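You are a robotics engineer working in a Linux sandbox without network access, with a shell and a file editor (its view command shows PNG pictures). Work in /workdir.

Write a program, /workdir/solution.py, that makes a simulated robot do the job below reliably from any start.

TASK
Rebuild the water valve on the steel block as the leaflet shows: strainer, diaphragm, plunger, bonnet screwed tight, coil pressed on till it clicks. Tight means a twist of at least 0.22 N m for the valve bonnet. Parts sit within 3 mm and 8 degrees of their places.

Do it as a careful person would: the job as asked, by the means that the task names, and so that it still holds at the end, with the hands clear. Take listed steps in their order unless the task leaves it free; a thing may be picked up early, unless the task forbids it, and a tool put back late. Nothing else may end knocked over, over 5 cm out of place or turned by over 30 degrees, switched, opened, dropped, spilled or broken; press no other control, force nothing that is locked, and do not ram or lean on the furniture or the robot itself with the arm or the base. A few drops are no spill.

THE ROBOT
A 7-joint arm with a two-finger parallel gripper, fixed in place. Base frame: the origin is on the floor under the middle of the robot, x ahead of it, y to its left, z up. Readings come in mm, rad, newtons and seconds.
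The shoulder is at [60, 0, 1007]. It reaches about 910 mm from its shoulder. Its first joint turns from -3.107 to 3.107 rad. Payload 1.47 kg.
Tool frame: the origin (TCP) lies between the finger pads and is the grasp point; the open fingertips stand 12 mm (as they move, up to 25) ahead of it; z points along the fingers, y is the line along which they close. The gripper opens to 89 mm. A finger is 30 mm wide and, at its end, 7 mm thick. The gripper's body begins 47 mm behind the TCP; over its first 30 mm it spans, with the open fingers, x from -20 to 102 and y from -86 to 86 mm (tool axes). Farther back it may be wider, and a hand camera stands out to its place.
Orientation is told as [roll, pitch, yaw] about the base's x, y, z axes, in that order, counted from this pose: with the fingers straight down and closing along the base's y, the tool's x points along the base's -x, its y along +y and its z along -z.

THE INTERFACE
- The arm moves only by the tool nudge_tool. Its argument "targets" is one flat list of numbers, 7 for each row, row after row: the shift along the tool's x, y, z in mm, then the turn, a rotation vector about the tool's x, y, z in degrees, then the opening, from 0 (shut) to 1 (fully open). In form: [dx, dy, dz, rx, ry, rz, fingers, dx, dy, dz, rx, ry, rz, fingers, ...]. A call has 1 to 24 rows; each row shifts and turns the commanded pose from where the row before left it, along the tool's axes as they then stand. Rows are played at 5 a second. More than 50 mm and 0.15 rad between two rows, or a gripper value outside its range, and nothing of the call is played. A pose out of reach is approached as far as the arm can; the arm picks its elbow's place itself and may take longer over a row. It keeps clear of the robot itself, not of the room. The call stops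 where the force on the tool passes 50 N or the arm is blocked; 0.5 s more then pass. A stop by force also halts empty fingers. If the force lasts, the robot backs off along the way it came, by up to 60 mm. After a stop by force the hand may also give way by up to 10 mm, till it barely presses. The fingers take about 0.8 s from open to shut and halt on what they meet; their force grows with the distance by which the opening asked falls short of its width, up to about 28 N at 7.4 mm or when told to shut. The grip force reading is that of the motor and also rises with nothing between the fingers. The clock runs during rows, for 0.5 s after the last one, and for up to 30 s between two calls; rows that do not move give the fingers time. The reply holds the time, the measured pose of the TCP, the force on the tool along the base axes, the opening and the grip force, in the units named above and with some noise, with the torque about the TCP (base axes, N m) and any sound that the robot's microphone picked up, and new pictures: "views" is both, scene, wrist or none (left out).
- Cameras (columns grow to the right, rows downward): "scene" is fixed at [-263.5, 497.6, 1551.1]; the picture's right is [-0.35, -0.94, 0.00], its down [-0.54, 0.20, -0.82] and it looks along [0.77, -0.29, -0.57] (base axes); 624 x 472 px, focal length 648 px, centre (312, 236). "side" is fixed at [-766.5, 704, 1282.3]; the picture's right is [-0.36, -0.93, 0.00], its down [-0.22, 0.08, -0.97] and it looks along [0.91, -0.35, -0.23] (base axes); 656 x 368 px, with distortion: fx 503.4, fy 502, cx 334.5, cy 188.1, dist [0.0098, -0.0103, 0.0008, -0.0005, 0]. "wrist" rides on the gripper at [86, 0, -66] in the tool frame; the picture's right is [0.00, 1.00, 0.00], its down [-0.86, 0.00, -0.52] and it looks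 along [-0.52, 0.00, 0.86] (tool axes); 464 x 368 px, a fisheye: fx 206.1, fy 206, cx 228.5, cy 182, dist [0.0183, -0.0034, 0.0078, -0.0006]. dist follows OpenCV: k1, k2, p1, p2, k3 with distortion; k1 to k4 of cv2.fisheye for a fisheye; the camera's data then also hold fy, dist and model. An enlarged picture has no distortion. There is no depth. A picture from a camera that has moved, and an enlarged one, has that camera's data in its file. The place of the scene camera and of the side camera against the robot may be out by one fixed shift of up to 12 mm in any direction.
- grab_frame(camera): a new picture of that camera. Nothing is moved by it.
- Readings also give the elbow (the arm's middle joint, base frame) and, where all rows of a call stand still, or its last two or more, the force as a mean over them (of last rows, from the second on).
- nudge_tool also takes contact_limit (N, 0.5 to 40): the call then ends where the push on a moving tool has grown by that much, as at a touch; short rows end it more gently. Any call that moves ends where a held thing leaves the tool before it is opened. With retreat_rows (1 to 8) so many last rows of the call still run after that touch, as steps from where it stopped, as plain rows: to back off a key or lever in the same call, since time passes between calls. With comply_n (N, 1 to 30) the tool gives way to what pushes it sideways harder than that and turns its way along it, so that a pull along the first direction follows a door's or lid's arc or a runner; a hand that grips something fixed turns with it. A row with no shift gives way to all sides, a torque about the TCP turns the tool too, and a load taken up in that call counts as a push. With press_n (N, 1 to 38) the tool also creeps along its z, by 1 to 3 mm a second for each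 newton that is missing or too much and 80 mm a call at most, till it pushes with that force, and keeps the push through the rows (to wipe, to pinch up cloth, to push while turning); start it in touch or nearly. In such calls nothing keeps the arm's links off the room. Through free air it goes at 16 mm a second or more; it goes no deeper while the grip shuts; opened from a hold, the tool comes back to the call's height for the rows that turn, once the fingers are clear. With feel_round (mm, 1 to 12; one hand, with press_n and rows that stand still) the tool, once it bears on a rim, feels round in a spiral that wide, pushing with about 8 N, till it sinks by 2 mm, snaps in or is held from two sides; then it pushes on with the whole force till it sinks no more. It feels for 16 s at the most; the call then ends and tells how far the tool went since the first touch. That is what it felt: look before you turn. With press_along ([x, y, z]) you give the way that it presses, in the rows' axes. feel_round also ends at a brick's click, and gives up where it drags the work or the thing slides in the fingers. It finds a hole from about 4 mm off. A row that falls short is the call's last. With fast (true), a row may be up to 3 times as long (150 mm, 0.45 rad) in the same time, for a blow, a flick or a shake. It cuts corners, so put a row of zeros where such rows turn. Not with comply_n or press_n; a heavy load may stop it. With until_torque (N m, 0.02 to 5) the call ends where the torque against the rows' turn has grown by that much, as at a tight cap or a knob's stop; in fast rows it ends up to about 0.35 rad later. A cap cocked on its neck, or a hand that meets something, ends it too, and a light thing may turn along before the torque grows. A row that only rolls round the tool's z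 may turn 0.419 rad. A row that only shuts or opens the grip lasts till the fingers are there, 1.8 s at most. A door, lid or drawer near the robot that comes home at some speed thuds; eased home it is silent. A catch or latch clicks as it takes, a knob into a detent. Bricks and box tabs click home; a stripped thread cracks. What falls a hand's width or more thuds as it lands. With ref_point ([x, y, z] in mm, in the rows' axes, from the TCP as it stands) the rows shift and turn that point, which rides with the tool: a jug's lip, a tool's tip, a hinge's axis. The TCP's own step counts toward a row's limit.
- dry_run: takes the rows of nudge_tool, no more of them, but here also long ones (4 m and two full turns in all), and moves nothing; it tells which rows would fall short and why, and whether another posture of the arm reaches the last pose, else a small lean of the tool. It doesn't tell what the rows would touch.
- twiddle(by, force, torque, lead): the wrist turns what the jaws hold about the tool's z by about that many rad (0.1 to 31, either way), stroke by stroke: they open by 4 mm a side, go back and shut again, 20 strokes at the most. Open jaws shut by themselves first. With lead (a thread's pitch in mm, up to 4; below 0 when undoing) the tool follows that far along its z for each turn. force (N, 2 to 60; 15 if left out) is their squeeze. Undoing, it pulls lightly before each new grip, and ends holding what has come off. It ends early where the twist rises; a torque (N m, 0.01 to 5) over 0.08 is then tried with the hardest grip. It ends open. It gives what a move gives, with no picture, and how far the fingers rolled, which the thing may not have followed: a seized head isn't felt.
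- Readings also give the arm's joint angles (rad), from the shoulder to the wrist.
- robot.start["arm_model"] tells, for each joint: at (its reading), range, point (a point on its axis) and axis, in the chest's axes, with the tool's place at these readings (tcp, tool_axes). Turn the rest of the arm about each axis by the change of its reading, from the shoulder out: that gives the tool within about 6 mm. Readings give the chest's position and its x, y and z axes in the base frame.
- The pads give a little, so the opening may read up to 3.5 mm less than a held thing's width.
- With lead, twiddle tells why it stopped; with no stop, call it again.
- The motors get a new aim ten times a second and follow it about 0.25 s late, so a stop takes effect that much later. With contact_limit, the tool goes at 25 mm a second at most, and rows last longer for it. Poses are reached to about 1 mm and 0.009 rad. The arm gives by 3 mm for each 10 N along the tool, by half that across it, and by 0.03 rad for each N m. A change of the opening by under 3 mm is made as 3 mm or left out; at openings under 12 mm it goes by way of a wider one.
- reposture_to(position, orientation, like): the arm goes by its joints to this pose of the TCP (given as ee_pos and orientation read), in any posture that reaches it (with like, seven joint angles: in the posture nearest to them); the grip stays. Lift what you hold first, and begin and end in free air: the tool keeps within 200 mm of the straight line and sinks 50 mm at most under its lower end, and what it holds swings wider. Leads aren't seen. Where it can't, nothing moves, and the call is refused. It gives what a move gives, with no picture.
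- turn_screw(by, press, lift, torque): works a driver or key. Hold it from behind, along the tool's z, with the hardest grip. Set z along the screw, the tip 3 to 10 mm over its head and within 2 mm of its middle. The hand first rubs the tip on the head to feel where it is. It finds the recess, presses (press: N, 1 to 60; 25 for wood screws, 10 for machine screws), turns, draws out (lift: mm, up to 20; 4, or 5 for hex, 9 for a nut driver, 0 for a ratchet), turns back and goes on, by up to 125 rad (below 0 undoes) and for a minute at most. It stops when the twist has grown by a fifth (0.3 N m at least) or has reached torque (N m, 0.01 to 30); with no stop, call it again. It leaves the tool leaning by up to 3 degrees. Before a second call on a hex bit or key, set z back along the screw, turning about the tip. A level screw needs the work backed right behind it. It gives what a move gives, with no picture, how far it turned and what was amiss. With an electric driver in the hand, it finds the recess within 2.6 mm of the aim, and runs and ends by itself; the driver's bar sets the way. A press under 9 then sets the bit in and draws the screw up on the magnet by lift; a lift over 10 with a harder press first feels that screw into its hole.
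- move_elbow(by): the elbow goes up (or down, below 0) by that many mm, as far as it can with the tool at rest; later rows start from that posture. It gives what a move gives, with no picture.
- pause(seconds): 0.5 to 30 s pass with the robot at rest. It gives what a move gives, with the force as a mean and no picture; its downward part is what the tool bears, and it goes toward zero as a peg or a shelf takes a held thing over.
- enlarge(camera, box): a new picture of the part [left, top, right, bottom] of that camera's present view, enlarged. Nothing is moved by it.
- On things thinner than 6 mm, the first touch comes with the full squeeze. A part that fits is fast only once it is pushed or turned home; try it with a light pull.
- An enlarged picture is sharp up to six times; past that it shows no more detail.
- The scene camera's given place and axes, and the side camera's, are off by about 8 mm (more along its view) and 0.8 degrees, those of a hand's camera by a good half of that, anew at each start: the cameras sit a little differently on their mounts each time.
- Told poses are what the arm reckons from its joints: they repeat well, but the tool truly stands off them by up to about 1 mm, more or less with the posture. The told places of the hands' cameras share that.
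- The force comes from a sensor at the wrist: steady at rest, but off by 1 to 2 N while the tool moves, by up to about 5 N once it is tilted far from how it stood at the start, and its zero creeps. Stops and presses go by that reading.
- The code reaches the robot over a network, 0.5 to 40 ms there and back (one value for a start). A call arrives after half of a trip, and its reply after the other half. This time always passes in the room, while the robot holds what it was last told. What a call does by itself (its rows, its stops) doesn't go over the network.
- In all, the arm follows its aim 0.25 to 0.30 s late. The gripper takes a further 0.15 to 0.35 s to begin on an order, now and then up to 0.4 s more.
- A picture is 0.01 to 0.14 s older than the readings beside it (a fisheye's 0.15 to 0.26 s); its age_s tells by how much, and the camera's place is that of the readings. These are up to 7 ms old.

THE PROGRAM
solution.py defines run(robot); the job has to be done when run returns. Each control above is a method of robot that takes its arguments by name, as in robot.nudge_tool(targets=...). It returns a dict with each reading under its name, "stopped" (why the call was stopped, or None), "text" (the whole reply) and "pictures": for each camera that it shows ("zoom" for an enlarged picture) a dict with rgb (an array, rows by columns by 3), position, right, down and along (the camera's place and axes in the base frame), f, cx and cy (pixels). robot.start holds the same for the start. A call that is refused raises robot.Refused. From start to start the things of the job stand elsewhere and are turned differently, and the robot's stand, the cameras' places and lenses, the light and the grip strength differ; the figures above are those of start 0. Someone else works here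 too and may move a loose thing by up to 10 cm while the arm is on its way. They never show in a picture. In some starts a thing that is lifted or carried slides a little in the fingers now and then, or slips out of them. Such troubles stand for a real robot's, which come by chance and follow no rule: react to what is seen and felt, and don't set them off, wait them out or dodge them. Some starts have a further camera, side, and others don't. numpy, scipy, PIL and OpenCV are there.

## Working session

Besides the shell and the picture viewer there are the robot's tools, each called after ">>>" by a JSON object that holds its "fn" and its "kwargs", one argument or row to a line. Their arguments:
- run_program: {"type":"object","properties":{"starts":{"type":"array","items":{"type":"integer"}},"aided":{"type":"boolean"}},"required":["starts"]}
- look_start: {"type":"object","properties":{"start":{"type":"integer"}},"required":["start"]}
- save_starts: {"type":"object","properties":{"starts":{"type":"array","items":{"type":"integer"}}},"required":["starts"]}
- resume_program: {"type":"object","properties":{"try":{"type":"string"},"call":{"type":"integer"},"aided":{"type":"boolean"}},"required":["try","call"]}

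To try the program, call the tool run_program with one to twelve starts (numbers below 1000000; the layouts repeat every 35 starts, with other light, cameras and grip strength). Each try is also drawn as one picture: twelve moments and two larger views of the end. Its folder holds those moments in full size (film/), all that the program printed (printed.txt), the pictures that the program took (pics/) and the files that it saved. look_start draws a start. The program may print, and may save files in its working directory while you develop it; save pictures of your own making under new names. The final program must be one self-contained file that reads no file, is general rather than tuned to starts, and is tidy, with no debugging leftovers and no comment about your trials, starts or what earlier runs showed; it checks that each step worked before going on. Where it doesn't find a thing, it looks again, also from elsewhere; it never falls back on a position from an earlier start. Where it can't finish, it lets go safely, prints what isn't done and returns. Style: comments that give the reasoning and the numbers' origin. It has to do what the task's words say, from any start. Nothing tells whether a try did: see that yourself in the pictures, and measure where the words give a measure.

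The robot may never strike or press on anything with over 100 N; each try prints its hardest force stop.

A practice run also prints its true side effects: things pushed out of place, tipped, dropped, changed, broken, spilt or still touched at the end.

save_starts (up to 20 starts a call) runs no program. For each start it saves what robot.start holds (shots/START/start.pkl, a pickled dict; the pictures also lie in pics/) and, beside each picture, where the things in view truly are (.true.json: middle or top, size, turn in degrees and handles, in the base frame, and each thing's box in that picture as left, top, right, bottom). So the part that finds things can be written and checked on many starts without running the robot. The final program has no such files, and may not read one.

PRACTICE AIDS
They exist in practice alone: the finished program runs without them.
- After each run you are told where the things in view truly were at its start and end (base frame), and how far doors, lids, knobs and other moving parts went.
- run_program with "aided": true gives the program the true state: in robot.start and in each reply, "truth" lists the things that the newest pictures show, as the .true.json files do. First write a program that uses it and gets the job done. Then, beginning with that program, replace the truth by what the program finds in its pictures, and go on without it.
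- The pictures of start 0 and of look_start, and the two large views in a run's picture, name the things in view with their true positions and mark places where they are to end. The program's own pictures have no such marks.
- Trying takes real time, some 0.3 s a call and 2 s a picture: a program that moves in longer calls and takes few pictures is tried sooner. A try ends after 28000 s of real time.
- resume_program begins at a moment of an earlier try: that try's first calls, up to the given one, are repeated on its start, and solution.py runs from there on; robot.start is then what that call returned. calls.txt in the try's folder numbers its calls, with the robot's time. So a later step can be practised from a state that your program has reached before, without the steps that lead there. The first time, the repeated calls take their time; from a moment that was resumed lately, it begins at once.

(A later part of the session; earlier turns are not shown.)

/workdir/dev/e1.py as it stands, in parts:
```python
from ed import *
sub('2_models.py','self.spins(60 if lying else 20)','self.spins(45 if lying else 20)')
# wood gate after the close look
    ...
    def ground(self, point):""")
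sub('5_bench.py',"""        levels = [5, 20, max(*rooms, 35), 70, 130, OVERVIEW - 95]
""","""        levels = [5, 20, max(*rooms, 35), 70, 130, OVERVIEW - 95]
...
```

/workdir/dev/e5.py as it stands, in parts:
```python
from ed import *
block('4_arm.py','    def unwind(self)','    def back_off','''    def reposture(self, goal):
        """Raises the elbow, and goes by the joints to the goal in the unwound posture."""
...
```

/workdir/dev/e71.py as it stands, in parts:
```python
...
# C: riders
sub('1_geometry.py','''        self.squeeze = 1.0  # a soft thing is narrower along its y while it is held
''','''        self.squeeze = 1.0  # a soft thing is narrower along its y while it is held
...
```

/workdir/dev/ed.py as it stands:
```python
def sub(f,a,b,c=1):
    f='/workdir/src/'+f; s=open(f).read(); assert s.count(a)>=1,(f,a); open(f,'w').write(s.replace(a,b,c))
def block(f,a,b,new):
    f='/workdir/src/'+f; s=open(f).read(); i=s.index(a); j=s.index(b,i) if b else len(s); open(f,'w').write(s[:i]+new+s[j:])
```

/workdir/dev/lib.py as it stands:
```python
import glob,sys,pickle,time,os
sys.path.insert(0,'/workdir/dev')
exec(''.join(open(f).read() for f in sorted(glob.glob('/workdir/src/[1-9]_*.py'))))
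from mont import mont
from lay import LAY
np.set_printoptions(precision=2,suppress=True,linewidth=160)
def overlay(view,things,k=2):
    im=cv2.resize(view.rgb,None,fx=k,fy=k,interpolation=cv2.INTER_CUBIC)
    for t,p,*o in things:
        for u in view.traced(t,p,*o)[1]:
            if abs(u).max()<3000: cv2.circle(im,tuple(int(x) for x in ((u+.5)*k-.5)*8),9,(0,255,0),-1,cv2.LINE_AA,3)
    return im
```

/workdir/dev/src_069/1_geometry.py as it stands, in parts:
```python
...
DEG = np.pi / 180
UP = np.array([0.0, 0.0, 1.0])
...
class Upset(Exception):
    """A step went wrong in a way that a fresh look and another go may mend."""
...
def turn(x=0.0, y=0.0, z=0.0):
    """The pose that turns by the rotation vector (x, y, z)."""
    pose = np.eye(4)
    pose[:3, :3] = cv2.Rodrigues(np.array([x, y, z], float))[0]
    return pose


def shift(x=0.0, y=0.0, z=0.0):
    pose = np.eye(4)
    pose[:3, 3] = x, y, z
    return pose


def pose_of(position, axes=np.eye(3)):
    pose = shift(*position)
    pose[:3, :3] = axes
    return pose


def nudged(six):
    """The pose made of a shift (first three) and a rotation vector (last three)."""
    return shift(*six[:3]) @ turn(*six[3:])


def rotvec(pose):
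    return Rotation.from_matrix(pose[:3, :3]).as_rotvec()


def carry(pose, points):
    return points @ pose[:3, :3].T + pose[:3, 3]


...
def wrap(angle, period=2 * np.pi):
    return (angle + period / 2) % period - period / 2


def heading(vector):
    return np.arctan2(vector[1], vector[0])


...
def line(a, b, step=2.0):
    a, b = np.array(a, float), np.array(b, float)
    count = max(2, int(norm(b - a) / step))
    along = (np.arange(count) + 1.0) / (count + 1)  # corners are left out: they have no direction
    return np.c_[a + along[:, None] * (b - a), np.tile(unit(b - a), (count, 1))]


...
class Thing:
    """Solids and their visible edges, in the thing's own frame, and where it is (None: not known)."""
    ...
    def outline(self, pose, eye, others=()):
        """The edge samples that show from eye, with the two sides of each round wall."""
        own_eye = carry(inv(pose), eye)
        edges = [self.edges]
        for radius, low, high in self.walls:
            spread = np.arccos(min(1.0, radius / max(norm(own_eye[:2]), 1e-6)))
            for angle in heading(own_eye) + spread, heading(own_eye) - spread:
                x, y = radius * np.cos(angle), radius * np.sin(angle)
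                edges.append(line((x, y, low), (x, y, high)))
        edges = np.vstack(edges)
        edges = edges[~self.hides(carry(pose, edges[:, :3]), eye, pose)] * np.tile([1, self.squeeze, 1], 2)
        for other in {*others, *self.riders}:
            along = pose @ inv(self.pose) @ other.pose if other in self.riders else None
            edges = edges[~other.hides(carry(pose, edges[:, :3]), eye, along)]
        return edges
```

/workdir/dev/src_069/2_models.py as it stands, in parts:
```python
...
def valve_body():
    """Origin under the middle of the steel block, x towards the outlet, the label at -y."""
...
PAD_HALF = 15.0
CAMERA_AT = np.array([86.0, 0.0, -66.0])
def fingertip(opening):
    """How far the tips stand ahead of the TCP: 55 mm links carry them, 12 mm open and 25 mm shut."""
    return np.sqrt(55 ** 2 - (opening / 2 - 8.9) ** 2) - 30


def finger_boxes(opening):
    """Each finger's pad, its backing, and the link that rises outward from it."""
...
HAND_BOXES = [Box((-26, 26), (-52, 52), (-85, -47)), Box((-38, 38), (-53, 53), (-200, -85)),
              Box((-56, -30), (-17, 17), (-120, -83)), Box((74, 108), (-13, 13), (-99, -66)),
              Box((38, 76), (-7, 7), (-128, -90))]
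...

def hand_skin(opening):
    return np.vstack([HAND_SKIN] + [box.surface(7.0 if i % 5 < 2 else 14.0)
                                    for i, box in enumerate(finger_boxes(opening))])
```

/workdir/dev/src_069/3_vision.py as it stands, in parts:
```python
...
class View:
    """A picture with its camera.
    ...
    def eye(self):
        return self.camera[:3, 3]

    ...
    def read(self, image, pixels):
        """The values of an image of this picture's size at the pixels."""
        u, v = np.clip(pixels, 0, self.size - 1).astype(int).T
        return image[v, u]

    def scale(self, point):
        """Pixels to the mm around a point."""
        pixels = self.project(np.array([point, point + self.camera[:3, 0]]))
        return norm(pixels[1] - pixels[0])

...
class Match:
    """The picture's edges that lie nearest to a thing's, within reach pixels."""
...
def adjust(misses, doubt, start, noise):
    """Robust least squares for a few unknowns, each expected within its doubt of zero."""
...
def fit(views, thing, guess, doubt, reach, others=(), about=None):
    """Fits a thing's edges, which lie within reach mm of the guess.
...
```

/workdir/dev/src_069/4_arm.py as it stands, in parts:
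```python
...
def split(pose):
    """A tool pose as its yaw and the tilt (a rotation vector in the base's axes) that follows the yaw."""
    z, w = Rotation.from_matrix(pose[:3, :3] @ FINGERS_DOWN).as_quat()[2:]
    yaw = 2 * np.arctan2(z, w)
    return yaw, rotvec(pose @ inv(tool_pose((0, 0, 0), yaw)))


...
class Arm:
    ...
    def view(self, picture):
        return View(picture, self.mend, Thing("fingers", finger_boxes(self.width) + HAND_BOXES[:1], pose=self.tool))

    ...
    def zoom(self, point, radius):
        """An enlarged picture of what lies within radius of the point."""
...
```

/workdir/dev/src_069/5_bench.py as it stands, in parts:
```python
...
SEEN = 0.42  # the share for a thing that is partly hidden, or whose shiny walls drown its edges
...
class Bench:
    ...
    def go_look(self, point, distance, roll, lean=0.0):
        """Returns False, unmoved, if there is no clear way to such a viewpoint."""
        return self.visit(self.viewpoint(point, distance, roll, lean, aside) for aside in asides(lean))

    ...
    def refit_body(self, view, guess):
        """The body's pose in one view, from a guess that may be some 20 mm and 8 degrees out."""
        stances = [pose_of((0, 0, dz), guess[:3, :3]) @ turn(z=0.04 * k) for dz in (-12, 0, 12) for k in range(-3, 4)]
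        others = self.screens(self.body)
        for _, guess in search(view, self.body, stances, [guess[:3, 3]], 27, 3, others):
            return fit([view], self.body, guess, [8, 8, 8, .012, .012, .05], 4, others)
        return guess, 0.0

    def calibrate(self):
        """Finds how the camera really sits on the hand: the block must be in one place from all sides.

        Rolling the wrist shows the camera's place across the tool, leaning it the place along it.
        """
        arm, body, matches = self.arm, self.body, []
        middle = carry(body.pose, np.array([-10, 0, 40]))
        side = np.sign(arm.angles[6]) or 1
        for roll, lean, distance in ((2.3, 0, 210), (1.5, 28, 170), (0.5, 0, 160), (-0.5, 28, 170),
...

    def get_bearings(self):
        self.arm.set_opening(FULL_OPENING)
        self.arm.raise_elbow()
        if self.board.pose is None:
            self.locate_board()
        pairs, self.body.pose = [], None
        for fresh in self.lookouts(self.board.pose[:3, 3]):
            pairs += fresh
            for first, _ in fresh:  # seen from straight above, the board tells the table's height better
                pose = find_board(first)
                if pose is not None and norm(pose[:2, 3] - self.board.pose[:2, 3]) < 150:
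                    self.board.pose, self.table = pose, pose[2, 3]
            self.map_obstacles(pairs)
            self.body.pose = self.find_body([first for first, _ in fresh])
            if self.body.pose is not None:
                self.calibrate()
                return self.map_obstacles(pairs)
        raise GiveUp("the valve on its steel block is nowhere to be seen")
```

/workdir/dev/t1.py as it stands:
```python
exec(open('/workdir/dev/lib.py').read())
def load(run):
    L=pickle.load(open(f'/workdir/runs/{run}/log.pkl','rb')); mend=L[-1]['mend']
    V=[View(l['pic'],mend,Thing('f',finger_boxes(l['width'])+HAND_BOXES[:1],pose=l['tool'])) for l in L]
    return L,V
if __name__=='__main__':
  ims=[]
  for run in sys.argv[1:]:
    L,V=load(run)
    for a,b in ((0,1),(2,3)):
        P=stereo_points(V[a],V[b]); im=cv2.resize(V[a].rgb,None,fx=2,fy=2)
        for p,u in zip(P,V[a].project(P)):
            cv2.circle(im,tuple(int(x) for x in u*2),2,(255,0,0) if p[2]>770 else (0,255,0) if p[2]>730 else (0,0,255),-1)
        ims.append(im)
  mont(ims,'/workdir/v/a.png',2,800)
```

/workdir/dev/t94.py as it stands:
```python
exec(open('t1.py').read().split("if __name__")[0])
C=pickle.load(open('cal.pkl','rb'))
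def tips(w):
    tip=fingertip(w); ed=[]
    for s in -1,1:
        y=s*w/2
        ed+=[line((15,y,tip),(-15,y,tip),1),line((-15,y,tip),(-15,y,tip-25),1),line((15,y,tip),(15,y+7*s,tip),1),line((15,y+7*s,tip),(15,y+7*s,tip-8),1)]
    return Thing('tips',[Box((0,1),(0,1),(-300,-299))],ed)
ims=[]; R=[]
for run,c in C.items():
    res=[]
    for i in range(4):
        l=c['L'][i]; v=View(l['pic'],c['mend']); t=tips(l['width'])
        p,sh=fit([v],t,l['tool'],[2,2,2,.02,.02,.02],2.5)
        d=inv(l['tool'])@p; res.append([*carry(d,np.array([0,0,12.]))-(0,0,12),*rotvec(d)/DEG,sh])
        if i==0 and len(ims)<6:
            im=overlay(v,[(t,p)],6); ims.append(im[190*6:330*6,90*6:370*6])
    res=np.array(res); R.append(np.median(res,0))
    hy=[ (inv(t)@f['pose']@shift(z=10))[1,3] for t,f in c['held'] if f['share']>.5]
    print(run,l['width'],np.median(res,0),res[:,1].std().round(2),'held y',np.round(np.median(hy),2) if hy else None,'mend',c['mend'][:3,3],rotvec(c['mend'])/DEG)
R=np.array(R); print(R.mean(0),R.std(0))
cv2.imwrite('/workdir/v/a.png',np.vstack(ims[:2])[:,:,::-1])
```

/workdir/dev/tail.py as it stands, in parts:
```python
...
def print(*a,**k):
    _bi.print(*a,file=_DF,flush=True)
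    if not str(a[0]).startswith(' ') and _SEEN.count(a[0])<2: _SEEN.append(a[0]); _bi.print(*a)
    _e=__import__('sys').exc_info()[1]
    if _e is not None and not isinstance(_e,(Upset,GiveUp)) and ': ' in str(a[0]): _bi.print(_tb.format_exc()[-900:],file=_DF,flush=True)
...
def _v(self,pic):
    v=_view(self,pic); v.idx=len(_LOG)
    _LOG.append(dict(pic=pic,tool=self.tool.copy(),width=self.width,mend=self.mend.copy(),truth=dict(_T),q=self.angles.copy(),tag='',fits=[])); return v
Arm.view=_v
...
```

```bash
cd /workdir/dev; cat > t96.py <<'E'
exec(open('t94.py').read().split("ims=[]")[0])
for run in ['071_start356','071_start330','041_start97']:
    c=C[run]
    for l in c['L']:
        v=View(l['pic']); d=v.told[:3,3]-carry(l['tool'],CAMERA_AT)
        print(run,l['tool'][:3,3],'q',l['q'],'d base',d,'d tool',l['tool'][:3,:3].T@d)
E
python3 t96.py
```

```text
071_start356 [ 502.6  109.9 1081.9] q [ 0.07 -0.08  0.17  1.8   0.01  1.42 -1.62] d base [0.34 0.58 0.  ] d tool [ 0.47  0.49 -0.  ]
071_start356 [ 468.2  101.8 1081.9] q [ 0.07 -0.2   0.16  1.92  0.03  1.42 -1.63] d base [0.26 0.36 0.1 ] d tool [ 0.28  0.35 -0.1 ]
071_start356 [ 493.1  141.7 1082. ] q [-0.07 -0.09  0.37  1.8   0.03  1.42  1.58] d base [ 0.73 -0.69  0.1 ] d tool [ 0.87 -0.51 -0.1 ]
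071_start356 [ 460.1  131.  1082.1] q [-0.07 -0.21  0.35  1.92  0.07  1.42  1.54] d base [ 0.73 -0.59  0.3 ] d tool [ 0.77 -0.53 -0.3 ]
071_start356 [ 668.6  133.2 1076.4] q [ 0.03  0.65  0.37  0.84 -0.22  1.69  1.66] d base [ 0.69 -0.48  0.1 ] d tool [ 0.62 -0.57 -0.1 ]
071_start356 [726.9 160.9 931.6] q [ 0.14  0.89  0.21  0.83 -0.17  1.43  2.41] d base [ 0.3  -0.36  0.06] d tool [ 0.15 -0.44 -0.06]
071_start356 [664.9 170.9 878.3] q [-0.03  0.4   0.3   2.   -0.48  0.29  1.96] d base [ 0.82 -0.58  0.01] d tool [ 0.76 -0.56  0.32]
071_start356 [670.2 142.3 882. ] q [-0.08  0.65  0.42  1.43 -0.27  1.12  0.7 ] d base [ 1.02 -0.38  0.07] d tool [ 1.08  0.04 -0.07]
071_start356 [666.3  50.3 856.3] q [-0.32  0.51  0.32  1.8   0.47  0.74 -1.07] d base [ 0.79 -0.05  0.47] d tool [ 0.75  0.45 -0.3 ]
071_start356 [695.7  67.3 915.8] q [-0.11  0.45  0.25  1.68 -0.13  0.78 -1.4 ] d base [0.4  0.23 0.04] d tool [0.22 0.4  0.07]
071_start356 [746.3  85.9 886.8] q [-0.04  0.94  0.35  0.9  -0.29  1.34 -2.25] d base [0.17 0.16 0.07] d tool [-0.04  0.23 -0.07]
071_start330 [ 425.1  303.9 1077.6] q [ 0.98 -0.01 -0.29  1.73 -0.    1.42 -1.61] d base [-0.85  0.23  0.3 ] d tool [ 0.73 -0.48 -0.3 ]
071_start330 [ 398.1  282.1 1077.8] q [ 0.98 -0.13 -0.27  1.86 -0.04  1.41 -1.58] d base [-0.75 -0.17  0.1 ] d tool [ 0.37 -0.67 -0.1 ]
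071_start330 [ 402.7  328.7 1077.7] q [ 0.84 -0.01 -0.07  1.74  0.    1.42  1.61] d base [-0.21 -0.49  0.2 ] d tool [ 0.23  0.48 -0.2 ]
071_start330 [ 377.7  305.  1077.6] q [ 0.84 -0.13 -0.07  1.87 -0.01  1.41  1.62] d base [-0.21 -0.69 -0.1 ] d tool [0.38 0.61 0.1 ]
071_start330 [ 619.1  272.1 1071.6] q [ 0.61  0.61 -0.3   0.91  0.17  1.64  1.57] d base [-0.33 -0.57  0.16] d tool [ 0.41  0.52 -0.16]
071_start330 [639.4 293.8 926. ] q [ 0.72  0.7  -0.39  1.2   0.26  1.28  2.23] d base [-0.75 -0.57  0.4 ] d tool [ 0.77  0.53 -0.4 ]
071_start330 [589.6 243.9 896.6] q [ 0.42  0.33 -0.12  1.92  0.69  0.79  0.93] d base [-0.2  -0.73 -0.07] d tool [ 0.51  0.48 -0.29]
071_start330 [565.5 251.5 877.1] q [ 0.56  0.41 -0.12  1.77  0.06  0.96  0.51] d base [-0.12 -0.08  0.15] d tool [-0.11  0.09 -0.14]
071_start330 [583.2 160.7 852.3] q [ 0.06  0.33  0.11  2.04  0.67  0.72 -1.25] d base [-0.58  0.09  0.13] d tool [-0.23 -0.54 -0.12]
071_start330 [607.4 184.5 910.7] q [ 0.24  0.26  0.08  1.96 -0.    0.68 -1.49] d base [-0.63  0.05  0.07] d tool [ 0.2  -0.57 -0.2 ]
071_start330 [676.3 223.  882. ] q [ 0.21  0.74  0.21  1.24 -0.15  1.18 -2.29] d base [-0.95 -0.41  0.31] d tool [ 0.69 -0.76 -0.31]
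041_start97 [ 450.2  220.2 1083.6] q [ 0.63 -0.1  -0.11  1.82 -0.01  1.42 -1.6 ] d base [0.14 1.03 0.13] d tool [ 0.81  0.66 -0.13]
041_start97 [ 419.3  203.2 1083.7] q [ 0.63 -0.22 -0.1   1.94 -0.02  1.42 -1.59] d base [ 0.36  0.77 -0.07] d tool [0.46 0.71 0.07]
041_start97 [ 432.7  248.8 1083.5] q [ 0.4  -0.1   0.17  1.82  0.02  1.43  1.59] d base [ 0.82 -0.12  0.13] d tool [ 0.53 -0.63 -0.13]
041_start97 [ 403.6  229.  1083.2] q [ 0.4  -0.22  0.17  1.94  0.04  1.43  1.57] d base [ 0.82 -0.02  0.23] d tool [ 0.44 -0.69 -0.23]
041_start97 [ 663.6  207.8 1077.7] q [ 0.31  0.77  0.06  0.61 -0.04  1.77  1.61] d base [ 0.61 -0.27 -0.09] d tool [ 0.44 -0.51  0.09]
041_start97 [ 436.   238.8 1082.5] q [ 0.39 -0.11  0.16  1.83  0.02  1.42  1.59] d base [ 0.77 -0.16  0.07] d tool [ 0.53 -0.58 -0.07]
041_start97 [ 406.3  220.7 1082.3] q [ 0.39 -0.23  0.16  1.95  0.04  1.42  1.58] d base [ 0.87 -0.06  0.17] d tool [ 0.49 -0.72 -0.17]
041_start97 [ 452.8  210.7 1082.7] q [ 0.55 -0.12 -0.06  1.84 -0.01  1.42 -1.6 ] d base [0.1  0.58 0.13] d tool [ 0.45  0.38 -0.13]
041_start97 [ 421.7  193.9 1082. ] q [ 0.65 -0.23 -0.14  1.95 -0.03  1.42 -1.58] d base [0.4  0.92 0.27] d tool [ 0.59  0.81 -0.27]
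041_start97 [ 675.3  170.7 1076.3] q [ 0.35  0.78 -0.21  0.59  0.15  1.78 -1.66] d base [ 0.05  0.53 -0.13] d tool [0.49 0.21 0.13]
041_start97 [702.1 180.4 938.9] q [ 0.35  0.76 -0.13  1.02  0.09  1.36 -2.4 ] d base [0.11 0.34 0.4 ] d tool [ 0.07  0.35 -0.4 ]
041_start97 [629.1 134.1 885.8] q [ 0.42  0.25 -0.18  2.19  0.33  0.24 -1.87] d base [0.09 0.66 0.23] d tool [ 0.62  0.33 -0.06]
041_start97 [620.1 161.1 889.7] q [ 0.65  0.48 -0.44  1.67  0.23  1.04 -0.7 ] d base [ 0.67  0.62 -0.1 ] d tool [0.91 0.08 0.1 ]
041_start97 [592.2 168.1 886.2] q [ 0.56  0.3  -0.41  2.    0.81  0.82 -0.2 ] d base [1.   0.36 0.28] d tool [ 0.93 -0.58  0.03]
041_start97 [604.7 238.9 922.9] q [ 0.8   0.32 -0.42  1.87  0.16  0.74  1.38] d base [0.74 0.03 0.25] d tool [ 0.34 -0.7  -0.07]
041_start97 [681.6 257.  894.6] q [ 0.56  0.82 -0.3   1.08  0.23  1.27  2.26] d base [ 0.16 -0.27 -0.06] d tool [ 0.19 -0.25  0.05]
```

```bash
cd /workdir/dev; cat > t97.py <<'E'
exec(open('t94.py').read().split("ims=[]")[0])
body=valve_body(); rows=[]
for run,c in C.items():
    L=c['L']; mend=np.eye(4)
    cal=[l for l in L if l['pic']['rgb'].shape[0]==464][-6:]
    over=[l for l in L if l['pic']['rgb'].shape[0]==368][-4:]
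    ms=[]
    for l in cal:
        v=View(l['pic'],mend,Thing('f',finger_boxes(l['width'])+HAND_BOXES[:1],pose=l['tool']))
        f=[f for f in l['fits'] if f['name']=='valve body']
        if not f: continue
        f=max(f,key=lambda f:f['share']); ms.append(Match(v,body,f['pose'],1.5)); b0=f['pose']
    b0=shift(*b0[:3,3])@turn(z=heading(b0[:3,0]))
    tr=cal[-1]['truth']['body']
    def go(tipm,start):
        def misses(values):
            ch=nudged(values[6:12])
            return [m.misses(b0@nudged(values[:6]),ch) for m in ms]+[m.misses(p@shift(values[12],0,values[13]),ch) for m,p in tipm]
        doubt=np.array([20,20,20,1e-4,1e-4,.05,8,8,8,.015,.015,.015,2,2]); values=start
        for noise in 40,10,3,2: values=adjust(lambda v:np.concatenate(misses(v)),doubt,values,noise)
        return values,max(np.percentile(np.abs(px),75)/m.view.scale(b0[:3,3]) for px,m in zip(misses(values),ms))
    v0,r0=go([],np.zeros(14))
    tipm=[]; shs=[]
    for l in over:
        v=View(l['pic'],mend); t=tips(l['width'])
        guess=v.told@inv(nudged(v0[6:12]))@inv(v.told)@l['tool']
        p,sh=fit([v],t,guess,[2,2,2,.02,.02,.02],2.5); shs.append(sh)
        tipm.append((Match(v,t,p,1.5),l['tool']))
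    v1,r1=go(tipm,v0)
    out=[]
    mount=inv(over[0]['tool'])@View(over[0]['pic']).told
    for v in v0,v1:
        new=nudged(v[6:12]); b=b0@nudged(v[:6])
        hy=[(mount@new@inv(c['mend'])@inv(mount)@inv(t)@f['pose']@shift(z=10))[1,3] for t,f in c['held'] if f['share']>.5]
        out+=[wrap(heading(b[:3,0])-tr['yaw']*DEG)/DEG,np.median(hy) if hy else 0,b[2,3]-750]
    rows.append(out+[r0,r1]); print(run,np.array(out),np.round([r0,r1],2),v1[12:],np.round(shs,2))
rows=np.array(rows); print(rows.mean(0),rows.std(0),np.abs(rows).max(0))
E
python3 t97.py
```

```text
071_start356 [-1.82 -1.43  0.29 -0.92 -0.22  0.07] [0.68 0.76] [-0.28 -0.18] [0.62 0.61 0.73 0.71]
071_start330 [ 0.08 -0.19 -0.2   0.23 -0.01 -0.23] [0.7  0.69] [ 0.16 -1.36] [0.81 0.78 0.67 0.39]
068_start241 [ 0.62 -0.1  -0.34  0.47 -0.28 -0.35] [0.36 0.35] [ 0.64 -0.9 ] [0.84 0.84 0.78 0.85]
067_start213 [ 0.58  0.1   1.14  0.46 -0.13  1.12] [0.36 0.37] [ 0.44 -1.47] [0.67 0.71 0.8  0.81]
043_start99 [ 1.43 -0.01  0.41  1.11 -0.45  0.33] [0.39 0.41] [ 0.61 -1.54] [0.62 0.72 0.46 0.46]
043_start72 [-0.51  0.37 -1.31 -0.63  0.21 -1.32] [0.72 0.73] [ 0.4  -0.96] [0.42 0.42 0.42 0.64]
043_start60 [-0.09  0.24 -0.8  -0.14  0.19 -0.81] [0.31 0.31] [ 0.82 -0.8 ] [0.82 0.83 0.67 0.73]
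043_start4 [ 0.33 -0.09 -0.07  0.12 -0.52 -0.06] [0.38 0.39] [ 0.24 -1.3 ] [0.65 0.52 0.86 0.84]
043_start30 [-0.62 -0.47 -0.28 -0.54 -0.25 -0.32] [0.59 0.59] [ 0.1  -0.96] [0.82 0.72 0.75 0.65]
043_start28 [ 0.38 -0.57 -1.54  0.46 -0.41 -1.56] [0.39 0.4 ] [ 0.55 -0.31] [0.83 0.8  0.62 0.67]
043_start2 [-0.29 -0.05  0.1  -0.47 -0.28  0.09] [0.29 0.3 ] [ 0.73 -1.43] [0.7  0.53 0.47 0.47]
043_start108 [ 0.07  0.03 -0.22  0.13  0.14 -0.26] [0.36 0.35] [ 0.44 -1.23] [0.75 0.74 0.61 0.64]
043_start10 [-0.34  0.04  0.48 -0.19  0.33  0.35] [0.73 0.76] [ 0.49 -1.72] [0.77 0.57 0.49 0.63]
043_start1 [-0.63 -0.03  0.09 -0.5   0.27 -0.02] [0.36 0.34] [ 0.18 -1.23] [0.71 0.78 0.69 0.58]
041_start97 [-0.28 -0.18  0.71  0.06  0.27  0.68] [0.47 0.5 ] [ 0.4  -1.46] [0.51 0.55 0.63 0.64]
041_start96 [ 0.01  0.05 -0.19  0.09  0.17 -0.19] [0.42 0.43] [0.34 0.2 ] [0.67 0.83 0.86 0.75]
041_start85 [ 0.73 -0.02 -0.45  0.71 -0.04 -0.46] [0.26 0.26] [ 0.69 -1.39] [0.44 0.64 0.51 0.47]
041_start29 [ 0.98  0.44 -0.68  0.53 -0.17 -0.6 ] [0.82 0.84] [ 0.09 -0.49] [0.78 0.59 0.81 0.85]
041_start138 [ 0.25  0.57 -0.79  0.02  0.29 -0.8 ] [0.46 0.46] [ 0.59 -1.25] [0.85 0.84 0.81 0.7 ]
041_start104 [ 0.33  0.64 -0.05  0.22  0.45 -0.07] [0.32 0.3 ] [ 0.61 -1.17] [0.85 0.82 0.68 0.71]
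035_start63 [ 0.24  0.13 -1.18  0.32  0.34 -1.28] [0.45 0.45] [ 0.06 -1.  ] [0.71 0.55 0.44 0.61]
035_start57 [ 0.31  0.54  0.44 -0.05  0.1   0.4 ] [0.45 0.45] [ 0.55 -2.29] [0.59 0.49 0.82 0.39]
035_start48 [ 0.34 -0.14 -0.5   0.28 -0.23 -0.52] [0.32 0.32] [ 0.71 -1.08] [0.82 0.75 0.56 0.46]
035_start46 [ 0.69 -0.01 -0.33  0.49 -0.27 -0.32] [0.61 0.6 ] [ 1.35 -1.23] [0.53 0.81 0.48 0.55]
034_start95 [-0.46 -0.15 -0.7  -0.4  -0.08 -0.73] [0.48 0.46] [ 0.61 -1.39] [0.78 0.75 0.78 0.82]
033_start80 [ 0.27  0.6  -0.51  0.2   0.43 -0.51] [0.36 0.36] [ 0.28 -1.16] [0.85 0.83 0.62 0.49]
033_start76 [-0.13  0.39 -0.28 -0.29  0.19 -0.29] [0.54 0.55] [ 0.42 -0.51] [0.6  0.63 0.65 0.7 ]
033_start73 [ 0.27 -0.18 -0.02  0.35 -0.02 -0.02] [0.42 0.45] [ 0.59 -1.25] [0.64 0.6  0.74 0.58]
033_start71 [-0.97 -0.71 -0.12 -0.73 -0.31 -0.16] [0.52 0.52] [ 0.36 -1.46] [0.64 0.62 0.75 0.79]
033_start5 [-0.41 -0.71  0.11 -0.26 -0.42  0.04] [0.47 0.45] [ 0.53 -1.5 ] [0.83 0.81 0.6  0.61]
032_start3 [ 0.18 -0.35  0.21  0.3  -0.1   0.14] [0.46 0.5 ] [ 0.08 -0.96] [0.82 0.74 0.74 0.61]
031_start9 [-0.41 -0.36 -0.1  -0.36 -0.28 -0.12] [0.49 0.49] [ 0.56 -1.24] [0.46 0.83 0.5  0.46]
030_start69 [-0.13 -0.12 -0.17 -0.07  0.02 -0.22] [0.33 0.31] [ 0.47 -1.19] [0.8  0.81 0.51 0.83]
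030_start44 [-0.28 -0.37 -0.15 -0.13 -0.18 -0.16] [0.38 0.38] [ 0.51 -0.91] [0.46 0.5  0.65 0.79]
030_start41 [-0.21 -0.27 -0.21 -0.25 -0.32 -0.22] [1.07 1.07] [-0.21 -0.62] [0.56 0.51 0.59 0.62]
030_start38 [ 0.1  -0.52 -0.09  0.42  0.16 -0.22] [0.45 0.54] [ 0.25 -0.71] [0.8  0.88 0.63 0.67]
029_start40 [-0.47 -0.94  0.15 -0.25 -0.52  0.03] [0.52 0.57] [ 0.11 -0.13] [0.75 0.54 0.62 0.69]
027_start31 [-0.11 -0.26  0.17  0.12  0.02  0.13] [0.33 0.33] [ 0.62 -1.59] [0.69 0.81 0.61 0.65]
027_start27 [ 0.5   0.12 -0.06  0.3  -0.11 -0.09] [0.43 0.44] [ 0.91 -2.11] [0.78 0.81 0.65 0.57]
027_start26 [ 0.24  0.02 -0.61  0.19 -0.06 -0.62] [0.47 0.46] [ 0.38 -0.47] [0.66 0.85 0.68 0.63]
027_start25 [-0.66 -0.61 -1.49 -0.21  0.05 -1.51] [0.6  0.63] [0.47 0.01] [0.7  0.65 0.82 0.75]
027_start23 [-0.1   0.24  0.01 -0.15  0.2  -0.03] [0.34 0.33] [ 0.65 -1.57] [0.44 0.68 0.46 0.56]
027_start21 [0.61 0.96 1.02 0.   0.27 0.97] [0.91 0.95] [ 1.18 -2.17] [0.69 0.79 0.7  0.77]
027_start18 [ 0.54  0.43 -0.62 -0.14 -0.41 -0.61] [0.58 0.56] [ 0.46 -1.03] [0.74 0.85 0.69 0.68]
026_start17 [0.52 0.67 0.91 0.33 0.44 0.89] [0.41 0.42] [ 1.38 -2.17] [0.85 0.71 0.68 0.7 ]
026_start16 [ 0.55  0.23 -0.68  0.35 -0.04 -0.69] [0.35 0.36] [ 0.5  -1.09] [0.89 0.73 0.74 0.51]
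026_start15 [ 0.4  -0.52 -0.45  0.6  -0.23 -0.5 ] [0.37 0.37] [ 0.56 -1.31] [0.84 0.85 0.75 0.64]
026_start14 [-0.07  0.12 -0.25  0.    0.23 -0.28] [0.4 0.4] [ 0.62 -1.41] [0.81 0.76 0.57 0.39]
026_start13 [ 0.28  0.03 -0.39  0.24 -0.03 -0.41] [0.55 0.55] [ 0.28 -1.26] [0.8  0.77 0.61 0.58]
026_start12 [-0.21  0.03 -0.6  -0.12  0.19 -0.64] [0.47 0.48] [ 0.41 -0.65] [0.82 0.83 0.71 0.61]
[ 0.05 -0.05 -0.2   0.05 -0.03 -0.24  0.48  0.49] [0.53 0.44 0.56 0.39 0.26 0.55 0.16 0.17] [1.82 1.43 1.54 1.11 0.52 1.56 1.07 1.07]
```

```bash
cd /workdir/dev; cat ed.py; cat > e73.py <<'E'
from ed import *
sub('1_geometry.py',"for other in {*others, *self.riders}:","for other in {*others, *self.riders} - {self}:")
sub('2_models.py','''def hand_skin(opening):''','''def fingers_at(tool, opening):
    """What the hand's camera sees of the hand, with the edges of the fingertips that stand out against the table."""
    tip, edges = fingertip(opening), []
    for side in -1, 1:
        inner, outer = side * opening / 2, side * (opening / 2 + 7)
        corners = [(-PAD_HALF, inner, tip - 25), (-PAD_HALF, inner, tip), (PAD_HALF, inner, tip),
                   (PAD_HALF, outer, tip), (PAD_HALF, outer, tip - 8)]
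        edges += [line(a, b, 1) for a, b in zip(corners, corners[1:])]
    return Thing("fingers", finger_boxes(opening) + HAND_BOXES[:1], edges, pose=tool)


def hand_skin(opening):''')
sub('4_arm.py','''View(picture, self.mend, Thing("fingers", finger_boxes(self.width) + HAND_BOXES[:1], pose=self.tool))''','''View(picture, self.mend, fingers_at(self.tool, self.width))''')
block('5_bench.py','    def calibrate(self):','    def get_bearings(self):','''    def calibrate(self, overviews):
        """Finds how the camera really sits on the hand: the block must be in one place from all sides.

        Rolling the wrist shows the camera's place across the tool, leaning it the place along it.
        """
        arm, body, matches, tips = self.arm, self.body, [], []
        middle = carry(body.pose, np.array([-10, 0, 40]))
        side = np.sign(arm.angles[6]) or 1
        for roll, lean, distance in ((2.3, 0, 210), (1.5, 28, 170), (0.5, 0, 160), (-0.5, 28, 170),
                                     (-1.4, 14, 200), (-2.3, 0, 165)):
            if self.go_look(middle, distance, side * roll, lean * DEG):
                view = arm.zoom(middle, 80)
                pose, share = self.refit_body(view, body.pose)
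                if share < SEEN:
                    raise Upset("the valve is not where it was")
                matches.append(Match(view, body, pose, 1.5))
        if len(matches) < 4:
            raise Upset("there are too few clear views of the valve")
        self.reconcile(matches, tips)
        # Those views hardly tell a camera that is swung round the block from a block that is turned.
        # The fingertips do: they stand evenly about the tool's axis.
        for view in overviews:
            pose, share = fit([view], view.fingers[0], view.fingers[0].pose, [2, 2, 2, .02, .02, .02], 2.5)
            if share > 0.3:
                tips.append(Match(view, view.fingers[0], pose, 1.5))
        self.reconcile(matches, tips)
        self.table = self.board.pose[2, 3] = body.pose[2, 3]

    def reconcile(self, matches, tips):
        """Corrects the block's pose and the camera's mount by the matches of the block and of the fingertips."""
        def misses(values):
            change, blur = nudged(values[6:12]), shift(values[12], 0, values[13])
            return ([match.misses(self.body.pose @ nudged(values[:6]), change) for match in matches]
                    + [match.misses(match.view.fingers[0].pose @ blur, change) for match in tips])

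        # The block lies flat on the table; the mount is good to some 8 mm and half a degree.
        # Blur thins the dark fingers, so that both seem shifted alike along the tool's x and z.
        doubt, values = np.array([20, 20, 20, 1e-4, 1e-4, .05, 8, 8, 8, .015, .015, .015, 2, 2]), np.zeros(14)
        for noise in 40, 10, 3, 2:
            values = adjust(lambda v: np.concatenate(misses(v)), doubt, values, noise)
        # The arm's own error leaves up to 1 mm between the views; twice that means that the block was moved.
        for pixels, match in zip(misses(values), matches):
            if np.percentile(np.abs(pixels), 75) > 2 * match.view.scale(self.body.pose[:3, 3] + 40 * UP):
                raise Upset("the views of the valve do not agree")
        self.body.pose = self.body.pose @ nudged(values[:6])
        self.arm.mend[:] = self.arm.mend @ nudged(values[6:12])

''')
sub('5_bench.py',"                self.calibrate()\n","                self.calibrate(chain(*fresh))\n")
E
python3 e73.py; grep -n "calibrate\|fingers" tail.py tail2.py mock.py | head -20; sed -n 80,200p tail.py; cat tail2.py
```

```text
def sub(f,a,b,c=1):
    f='/workdir/src/'+f; s=open(f).read(); assert s.count(a)>=1,(f,a); open(f,'w').write(s.replace(a,b,c))
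def block(f,a,b,new):
    f='/workdir/src/'+f; s=open(f).read(); i=s.index(a); j=s.index(b,i) if b else len(s); open(f,'w').write(s[:i]+new+s[j:])
tail.py:65:_wrapm(Bench,'calibrate',lambda s,r:_ps(s.body.pose)+f' mend {s.arm.mend[:3,3]} {rotvec(s.arm.mend)/DEG}')
def _tp(part,pose):
    t=_T.get(part.name)
    if pose is None: return 'None '+_tr(part.name)
    if not t: return _ps(pose)
    c=carry(pose,np.array([0,3. if part.name=='coil' else 0,dict(strainer=13.3,diaphragm=10,plunger=14,bonnet=28,coil=14)[part.name]]))
    return f'err {c-t["centre"]} y{heading(pose[:3,0])/DEG:.1f}/{t["yaw"]} t{tilt_of(pose)/DEG:.1f}/{t["tilt"]}'
_wrapm(Finder,'measure',lambda s,r,p,*a:f'{r[1]:.2f} '+_tp(p,r[0]))
_wrapm(Finder,'hunt',lambda s,r,p,*a:_tp(p,r))
_wrapm(Finder,'survey')
_cs=Finder.check_stance
def _c(self,part,views,poses):
    try: _cs(self,part,views,poses)
    finally:
        f=_LOG[views[-1].idx]['fits'][-1]; print(f'    stance {part.name} {f["share"]:.2f} rise {part.middle(f["pose"])[2]-part.middle(poses[-1])[2]:.1f} lean {norm(f["pose"][:3,2]-poses[-1][:3,2])/DEG:.1f}',_tp(part,f['pose']))
Finder.check_stance=_c
_wrapm(Finder,'track_body',lambda s,r,*a:f'{_LOG[-1]["fits"][-1]["share"]:.2f} '+_ps(s.body.pose))
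_wrapm(Finder,'see_in_hand',lambda s,r:f'{[round(float(f["share"]),2) for f in _LOG[-1]["fits"]]} w{s.arm.width} in_hand {s.in_hand[:3,3]} sl{np.arctan2(s.in_hand[0,2],-s.in_hand[2,2])/DEG:.1f} seat {(inv(s.body.pose@s.held.seat)@s.held.pose)[:3,3]} '+_tp(s.held,s.held.pose)+f' TH{carry(inv(s.arm.tool),np.array(_T[s.held.name]["centre"]))}')
_wrapm(Finder,'seated',lambda s,r,p,seat,*a:f'{r} {[round(float(f["share"]),2) for f in _LOG[-1]["fits"]]} '+('' if p.pose is None else _ps(inv(s.body.pose@seat)@p.pose))+' '+_tp(p,p.pose))
_wrapm(Hands,'take',lambda s,r,*a:f'w{s.arm.width} tilt {norm(split(s.arm.tool)[1])/DEG:.0f} q7 {s.arm.angles[6]:.2f}')
_wrapm(Hands,'fetch'); _wrapm(Hands,'make_room'); _wrapm(Hands,'put_down',lambda s,r,*a:f'tilt {norm(split(s.arm.tool)[1])/DEG:.0f}')
_wrapm(Job,'insert',lambda s,r,*a:f'tilt {norm(split(s.arm.tool)[1])/DEG:.0f} q7 {s.arm.angles[6]:.2f}')
_wrapm(Job,'arc',lambda s,r,*a:len(r)); _wrapm(Job,'read_bonnet',lambda s,r,b:f'z {r[0]:.2f} ribs {r[1]/DEG:.1f} sh {max(f["share"] for f in _LOG[-1]["fits"]):.2f} '+_tr('bonnet')+f' body y{_T.get("body",{}).get("yaw")}')
_wrapm(Job,'press_home'); _wrapm(Job,'recover')
_init=Job.__init__
def _i(self,robot):
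    global _J
    _J=self; _init(self,robot)
Job.__init__=_i
_run=run
def run(robot):
    robot=_Spy(robot)
    try: _run(robot)
    except Exception: _tb.print_exc(file=__import__('sys').stdout)
    finally:
        for l in _LOG: l['table']=_J.table; l['board']=_J.board.pose; l['body']=_J.body.pose; l['leaflet']=_J.leaflet and (_J.leaflet.pose,_J.leaflet.solids[0].low,_J.leaflet.solids[0].high)
        _pk.dump(_LOG,open('log.pkl','wb')); print('real',_tm.time()-_t0,'robot',robot.t)
_bt=Job.bears_twist
def _b(self,b,z):
    tw=[]; pl=self.arm.play
    def p(poses,**k):
        r=pl(poses,**k); tw.append(self.arm.torque[2]-z); return r
    self.arm.play=p
    try: r=_bt(self,b,z)
    finally: del self.arm.play
    print('      bears',r,' '.join(f'{100*t:.0f}' for t in tw)); return r
Job.bears_twist=_b
_wrapm(Job,'stroke',lambda s,r,*a:r); _wrapm(Job,'screw_down')
```

```bash
cd /workdir/dev; sed -e 's/^        f=\[f for f in l\[.fits.\] if f\[.name.\]==.valve body.\]/        old=v.told.copy(); v.told[:3,3]=carry(l["tool"],CAMERA_AT)\n&/' -e "s/ms.append(Match(v,body,f\['pose'\],1.5))/ms.append(Match(v,body,v.told@inv(old)@f['pose'],1.5))/" -e "s/v=View(l\['pic'\],mend); t=tips/v=View(l['pic'],mend); v.told[:3,3]=carry(l['tool'],CAMERA_AT); t=tips/" t97.py > t98.py; diff t97.py t98.py; python3 t98.py | tail -8
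```

```text
9a10
>         old=v.told.copy(); v.told[:3,3]=carry(l["tool"],CAMERA_AT)
12c13
<         f=max(f,key=lambda f:f['share']); ms.append(Match(v,body,f['pose'],1.5)); b0=f['pose']
---
>         f=max(f,key=lambda f:f['share']); ms.append(Match(v,body,v.told@inv(old)@f['pose'],1.5)); b0=f['pose']
25c26
<         v=View(l['pic'],mend); t=tips(l['width'])
---
>         v=View(l['pic'],mend); v.told[:3,3]=carry(l['tool'],CAMERA_AT); t=tips(l['width'])
027_start18 [ 0.35  0.26 -0.64 -0.17 -0.38 -0.66] [0.66 0.6 ] [ 0.49 -1.12] [0.71 0.85 0.65 0.72]
026_start17 [0.52 0.71 0.71 0.24 0.36 0.71] [0.32 0.32] [ 1.18 -1.86] [0.85 0.71 0.68 0.7 ]
026_start16 [ 0.53  0.01 -0.87  0.46 -0.06 -0.89] [0.38 0.38] [ 0.49 -0.92] [0.89 0.69 0.74 0.54]
026_start15 [ 0.22 -0.56 -0.25  0.46 -0.23 -0.29] [0.32 0.32] [ 0.4  -1.46] [0.84 0.85 0.75 0.64]
026_start14 [-0.11  0.04  0.42 -0.03  0.14  0.38] [0.42 0.42] [ 0.67 -2.07] [0.81 0.77 0.57 0.39]
026_start13 [ 0.24  0.05 -0.32  0.2  -0.01 -0.34] [0.8 0.8] [ 0.33 -1.52] [0.8  0.77 0.61 0.58]
026_start12 [-0.07 -0.07 -0.29 -0.    0.06 -0.35] [0.54 0.54] [ 0.42 -0.98] [0.82 0.8  0.71 0.58]
[ 0.03 -0.08 -0.09  0.04 -0.03 -0.13  0.48  0.49] [0.49 0.44 0.52 0.37 0.25 0.51 0.15 0.15] [1.55 1.19 1.73 0.95 0.55 1.74 1.   1.01]
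```

```bash
cd /workdir/dev; cat > t99.py <<'E'
exec(open('t1.py').read().split("if __name__")[0])
for run in ['071_start356','071_start330','068_start241','067_start213','043_start99','043_start4']:
    L=pickle.load(open(f'/workdir/runs/{run}/log.pkl','rb')); D=[];A=[]
    m0=inv(L[0]['tool'])@View(L[0]['pic']).told
    for l in L:
        p=l['pic']; D.append(norm(np.array(p['position'])-carry(l['tool'],CAMERA_AT)))
        u,_,vt=np.linalg.svd(np.array([p['right'],p['down'],p['along']],float).T)
        A.append(norm(rotvec(inv(l['tool']@m0)@pose_of((0,0,0),u@vt)))/DEG)
    D=np.array(D);A=np.array(A); print(run,len(D),np.percentile(D,[50,90,99,100]),np.percentile(A,[50,90,99,100]),np.where(D>1.4)[0], np.where(A>.4)[0])
    del L
E
python3 t99.py
```

```text
071_start356 266 [0.6  1.06 1.31 1.34] [0.12 0.19 0.26 0.28] [] []
071_start330 151 [0.79 1.11 1.43 1.57] [0.12 0.21 0.25 0.25] [65 66 67] []
068_start241 202 [0.67 0.93 1.08 1.13] [0.1  0.14 0.17 0.18] [] []
067_start213 393 [0.66 0.93 1.03 1.12] [0.07 0.11 0.13 0.14] [] []
043_start99 137 [0.55 0.99 1.19 1.24] [0.13 0.18 0.19 0.2 ] [] []
043_start4 205 [0.5  1.02 1.39 1.39] [0.11 0.16 0.18 0.2 ] [] []
```

```bash
cd /workdir/dev; sed -e 's/v.told\[:3,3\]=carry(l\["tool"\],CAMERA_AT)/v.told=l["tool"]@M0/' -e "s/v.told\[:3,3\]=carry(l\['tool'\],CAMERA_AT)/v.told=l['tool']@M0/" -e "s/^    L=c\['L'\]; mend=np.eye(4)/&; M0=inv(L[0]['tool'])@View(L[0]['pic']).told/" t98.py > t98b.py; python3 t98b.py | tail -4
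```

```text
026_start14 [0.08 0.96 0.43 0.07 0.96 0.39] [0.49 0.5 ] [ 0.77 -2.07] [0.81 0.75 0.57 0.43]
026_start13 [-0.05 -0.61 -0.1   0.23 -0.2  -0.13] [0.98 1.  ] [ 0.3  -1.56] [0.76 0.77 0.58 0.58]
026_start12 [-0.05 -0.14 -0.49 -0.08 -0.18 -0.51] [0.43 0.43] [ 0.53 -0.94] [0.82 0.8  0.71 0.54]
[ 0.   -0.05 -0.04  0.03  0.03 -0.08  0.49  0.5 ] [0.49 0.6  0.53 0.38 0.48 0.51 0.17 0.17] [1.45 1.49 1.44 0.85 1.09 1.46 1.03 1.05]
```

```bash
cd /workdir/dev; cat > e74.py <<'E'
from ed import *
sub('4_arm.py','''        return View(picture, self.mend, fingers_at(self.tool, self.width))
''','''        """The told places of camera and hand stray from each other by up to 1.5 mm. Grips need them as one body."""
        view = View(picture, self.mend, fingers_at(self.tool, self.width))
        view.told = self.tool @ self.mount
        return view
''')
E
python3 e74.py
sed -i "s/_LOG.append(dict(pic=pic,/_LOG.append(dict(mount=self.mount,pic=pic,/" tail.py
python3 - <<'E'
s=open('/workdir/dev/t1.py').read()
s=s.replace("    return L,V\n","    for l,v in zip(L,V):\n        if 'mount' in l: v.told=l['tool']@l['mount']\n    return L,V\n",1)
open('/workdir/dev/t1.py','w').write(s)
E
cd ..; ./build.sh dbg; python3 dev/smoke.py
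```

```text
FAKE: reposture [ 0.27 -0.18  0.    1.79  0.    1.54 -0.02]
Stopped: the valve on its steel block is nowhere to be seen. Not done: find the valve and the parts, fit the strainer, fit the diaphragm, fit the plunger, fit the bonnet, screw the bonnet tight, fit the coil, press the coil home, check the result, take the hand away.
real 50.803566455841064 robot 102.20000000000064
102.20000000000064 []
```

>>> {"fn": "run_program", "kwargs": {
  "starts": [356,21,18,40],
  "aided": true
}}

```text
start 356: the program ran to its end; ended at 570 s after 349 calls; force stops 0; side effects: none; picture: runs/072_start356/film.png
truly, at the start (base frame, mm): water valve body middle [712.0, 124.0, 778.0], turned 167.0 degrees; inlet strainer middle [556.0, 160.0, 771.0], turned 179.0 degrees; valve diaphragm middle [502.0, 177.0, 768.0], turned -105.0 degrees; valve plunger middle [434.0, 163.0, 772.0], turned 179.0 degrees; valve bonnet middle [532.0, 112.0, 781.0], turned 57.0 degrees; solenoid coil middle [436.0, 96.0, 772.0], turned -55.0 degrees; water valve leaflet middle [710.0, -85.0, 883.0], turned -174.0 degrees; valve parts board middle [493.0, 128.0, 757.0], turned 179.0 degrees; carrot top middle [497.0, -318.0, 762.0], turned -150.0 degrees; scrap saucer middle [510.0, -340.0, 760.0], turned 0.0 degrees; lemon peel middle [535.0, -340.0, 763.0], turned 90.0 degrees; celery stub middle [498.0, -360.0, 762.0], turned -30.0 degrees
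truly, at the end (base frame, mm): water valve body middle [712.0, 124.0, 778.0], turned 167.0 degrees; inlet strainer middle [556.0, 160.0, 771.0], turned 179.0 degrees; valve diaphragm middle [502.0, 177.0, 768.0], turned -105.0 degrees; valve plunger middle [434.0, 163.0, 772.0], turned 179.0 degrees; valve bonnet middle [532.0, 112.0, 781.0], turned 57.0 degrees; solenoid coil middle [436.0, 96.0, 772.0], turned -55.0 degrees; water valve leaflet middle [710.0, -85.0, 883.0], turned -174.0 degrees; valve parts board middle [493.0, 128.0, 757.0], turned 179.0 degrees
find the valve and the parts: <lambda>() takes 2 positional arguments but 3 were given
find the valve and the parts: <lambda>() takes 2 positional arguments but 3 were given
Stopped: 10 attempts to find the valve and the parts failed. Not done: find the valve and the parts, fit the strainer, fit the diaphragm, fit the plunger, fit the bonnet, screw the bonnet tight, fit the coil, press the coil home, check the result, take the hand away.
real 444.7479295730591 robot 569.9

start 21: the program ran to its end; ended at 558 s after 336 calls; force stops 0; side effects: none; picture: runs/072_start21/film.png
truly, at the start (base frame, mm): water valve body middle [710.0, 150.0, 778.0], turned 71.0 degrees; inlet strainer middle [564.0, 202.0, 771.0], turned 172.0 degrees; valve diaphragm middle [476.0, 160.0, 768.0], turned 124.0 degrees; valve plunger middle [432.0, 189.0, 772.0], turned -117.0 degrees; valve bonnet middle [538.0, 143.0, 786.0], turned 172.0 degrees; solenoid coil middle [418.0, 148.0, 772.0], turned -178.0 degrees; water valve leaflet middle [658.0, -131.0, 883.0], turned -179.0 degrees; valve parts board middle [498.0, 177.0, 757.0], turned 172.0 degrees; carrot top middle [497.0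, -318.0, 762.0], turned -150.0 degrees; scrap saucer middle [510.0, -340.0, 760.0], turned 0.0 degrees; lemon peel middle [535.0, -340.0, 763.0], turned 90.0 degrees; celery stub middle [498.0, -360.0, 762.0], turned -30.0 degrees
truly, at the end (base frame, mm): water valve body middle [710.0, 150.0, 778.0], turned 71.0 degrees; inlet strainer middle [564.0, 202.0, 771.0], turned 172.0 degrees; valve diaphragm middle [476.0, 160.0, 768.0], turned 124.0 degrees; valve plunger middle [432.0, 189.0, 772.0], turned -117.0 degrees; valve bonnet middle [538.0, 143.0, 786.0], turned 172.0 degrees; solenoid coil middle [418.0, 148.0, 772.0], turned -178.0 degrees; water valve leaflet middle [658.0, -131.0, 883.0], turned -179.0 degrees; valve parts board middle [498.0, 177.0, 757.0], turned 172.0 degrees
find the valve and the parts: <lambda>() takes 2 positional arguments but 3 were given
find the valve and the parts: <lambda>() takes 2 positional arguments but 3 were given
Stopped: 10 attempts to find the valve and the parts failed. Not done: find the valve and the parts, fit the strainer, fit the diaphragm, fit the plunger, fit the bonnet, screw the bonnet tight, fit the coil, press the coil home, check the result, take the hand away.
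real 440.5780668258667 robot 557.5

start 18: the program ran to its end; ended at 564 s after 339 calls; force stops 0; side effects: none; picture: runs/072_start18/film.png
truly, at the start (base frame, mm): water valve body middle [625.0, 314.0, 778.0], turned -110.0 degrees; inlet strainer middle [459.0, 343.0, 771.0], turned -175.0 degrees; valve diaphragm middle [397.0, 338.0, 768.0], turned -175.0 degrees; valve plunger middle [291.0, 279.0, 764.0], turned 29.0 degrees; valve bonnet middle [447.0, 280.0, 786.0], turned -175.0 degrees; solenoid coil middle [362.0, 272.0, 772.0], turned -175.0 degrees; valve parts board middle [400.0, 304.0, 757.0], turned -175.0 degrees; water valve leaflet middle [568.0, 61.0, 883.0], turned -179.0 degrees
truly, at the end (base frame, mm): water valve body middle [625.0, 314.0, 778.0], turned -110.0 degrees; inlet strainer middle [459.0, 343.0, 771.0], turned -175.0 degrees; valve diaphragm middle [397.0, 338.0, 768.0], turned -175.0 degrees; valve plunger middle [291.0, 279.0, 764.0], turned 29.0 degrees; valve bonnet middle [447.0, 280.0, 786.0], turned -175.0 degrees; solenoid coil middle [362.0, 272.0, 772.0], turned -175.0 degrees; water valve leaflet middle [568.0, 61.0, 883.0], turned -179.0 degrees; valve parts board middle [400.0, 304.0, 757.0], turned -175.0 degrees
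find the valve and the parts: <lambda>() takes 2 positional arguments but 3 were given
find the valve and the parts: <lambda>() takes 2 positional arguments but 3 were given
Stopped: 10 attempts to find the valve and the parts failed. Not done: find the valve and the parts, fit the strainer, fit the diaphragm, fit the plunger, fit the bonnet, screw the bonnet tight, fit the coil, press the coil home, check the result, take the hand away.
real 453.2975535392761 robot 563.7

start 40: the program ran to its end; ended at 510 s after 305 calls; force stops 0; side effects: none; picture: runs/072_start40/film.png
truly, at the start (base frame, mm): water valve body middle [702.0, 293.0, 778.0], turned 120.0 degrees; inlet strainer middle [392.0, 199.0, 763.0], turned 149.0 degrees; valve diaphragm middle [495.0, 314.0, 768.0], turned -180.0 degrees; valve plunger middle [404.0, 269.0, 772.0], turned 156.0 degrees; valve bonnet middle [510.0, 245.0, 781.0], turned 98.0 degrees; solenoid coil middle [455.0, 251.0, 772.0], turned -180.0 degrees; valve parts board middle [495.0, 280.0, 757.0], turned -180.0 degrees
truly, at the end (base frame, mm): water valve body middle [702.0, 293.0, 778.0], turned 120.0 degrees; inlet strainer middle [392.0, 199.0, 763.0], turned 149.0 degrees; valve diaphragm middle [495.0, 314.0, 768.0], turned -180.0 degrees; valve plunger middle [404.0, 269.0, 772.0], turned 156.0 degrees; valve bonnet middle [510.0, 245.0, 781.0], turned 98.0 degrees; solenoid coil middle [455.0, 251.0, 772.0], turned -180.0 degrees; water valve leaflet middle [746.0, 44.0, 883.0], turned 178.0 degrees; valve parts board middle [495.0, 280.0, 757.0], turned -180.0 degrees; dish sponge middle [783.0, -166.0, 766.0]
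find the valve and the parts: <lambda>() takes 2 positional arguments but 3 were given
find the valve and the parts: <lambda>() takes 2 positional arguments but 3 were given
Stopped: 10 attempts to find the valve and the parts failed. Not done: find the valve and the parts, fit the strainer, fit the diaphragm, fit the plunger, fit the bonnet, screw the bonnet tight, fit the coil, press the coil home, check the result, take the hand away.
real 409.44639921188354 robot 509.8
```

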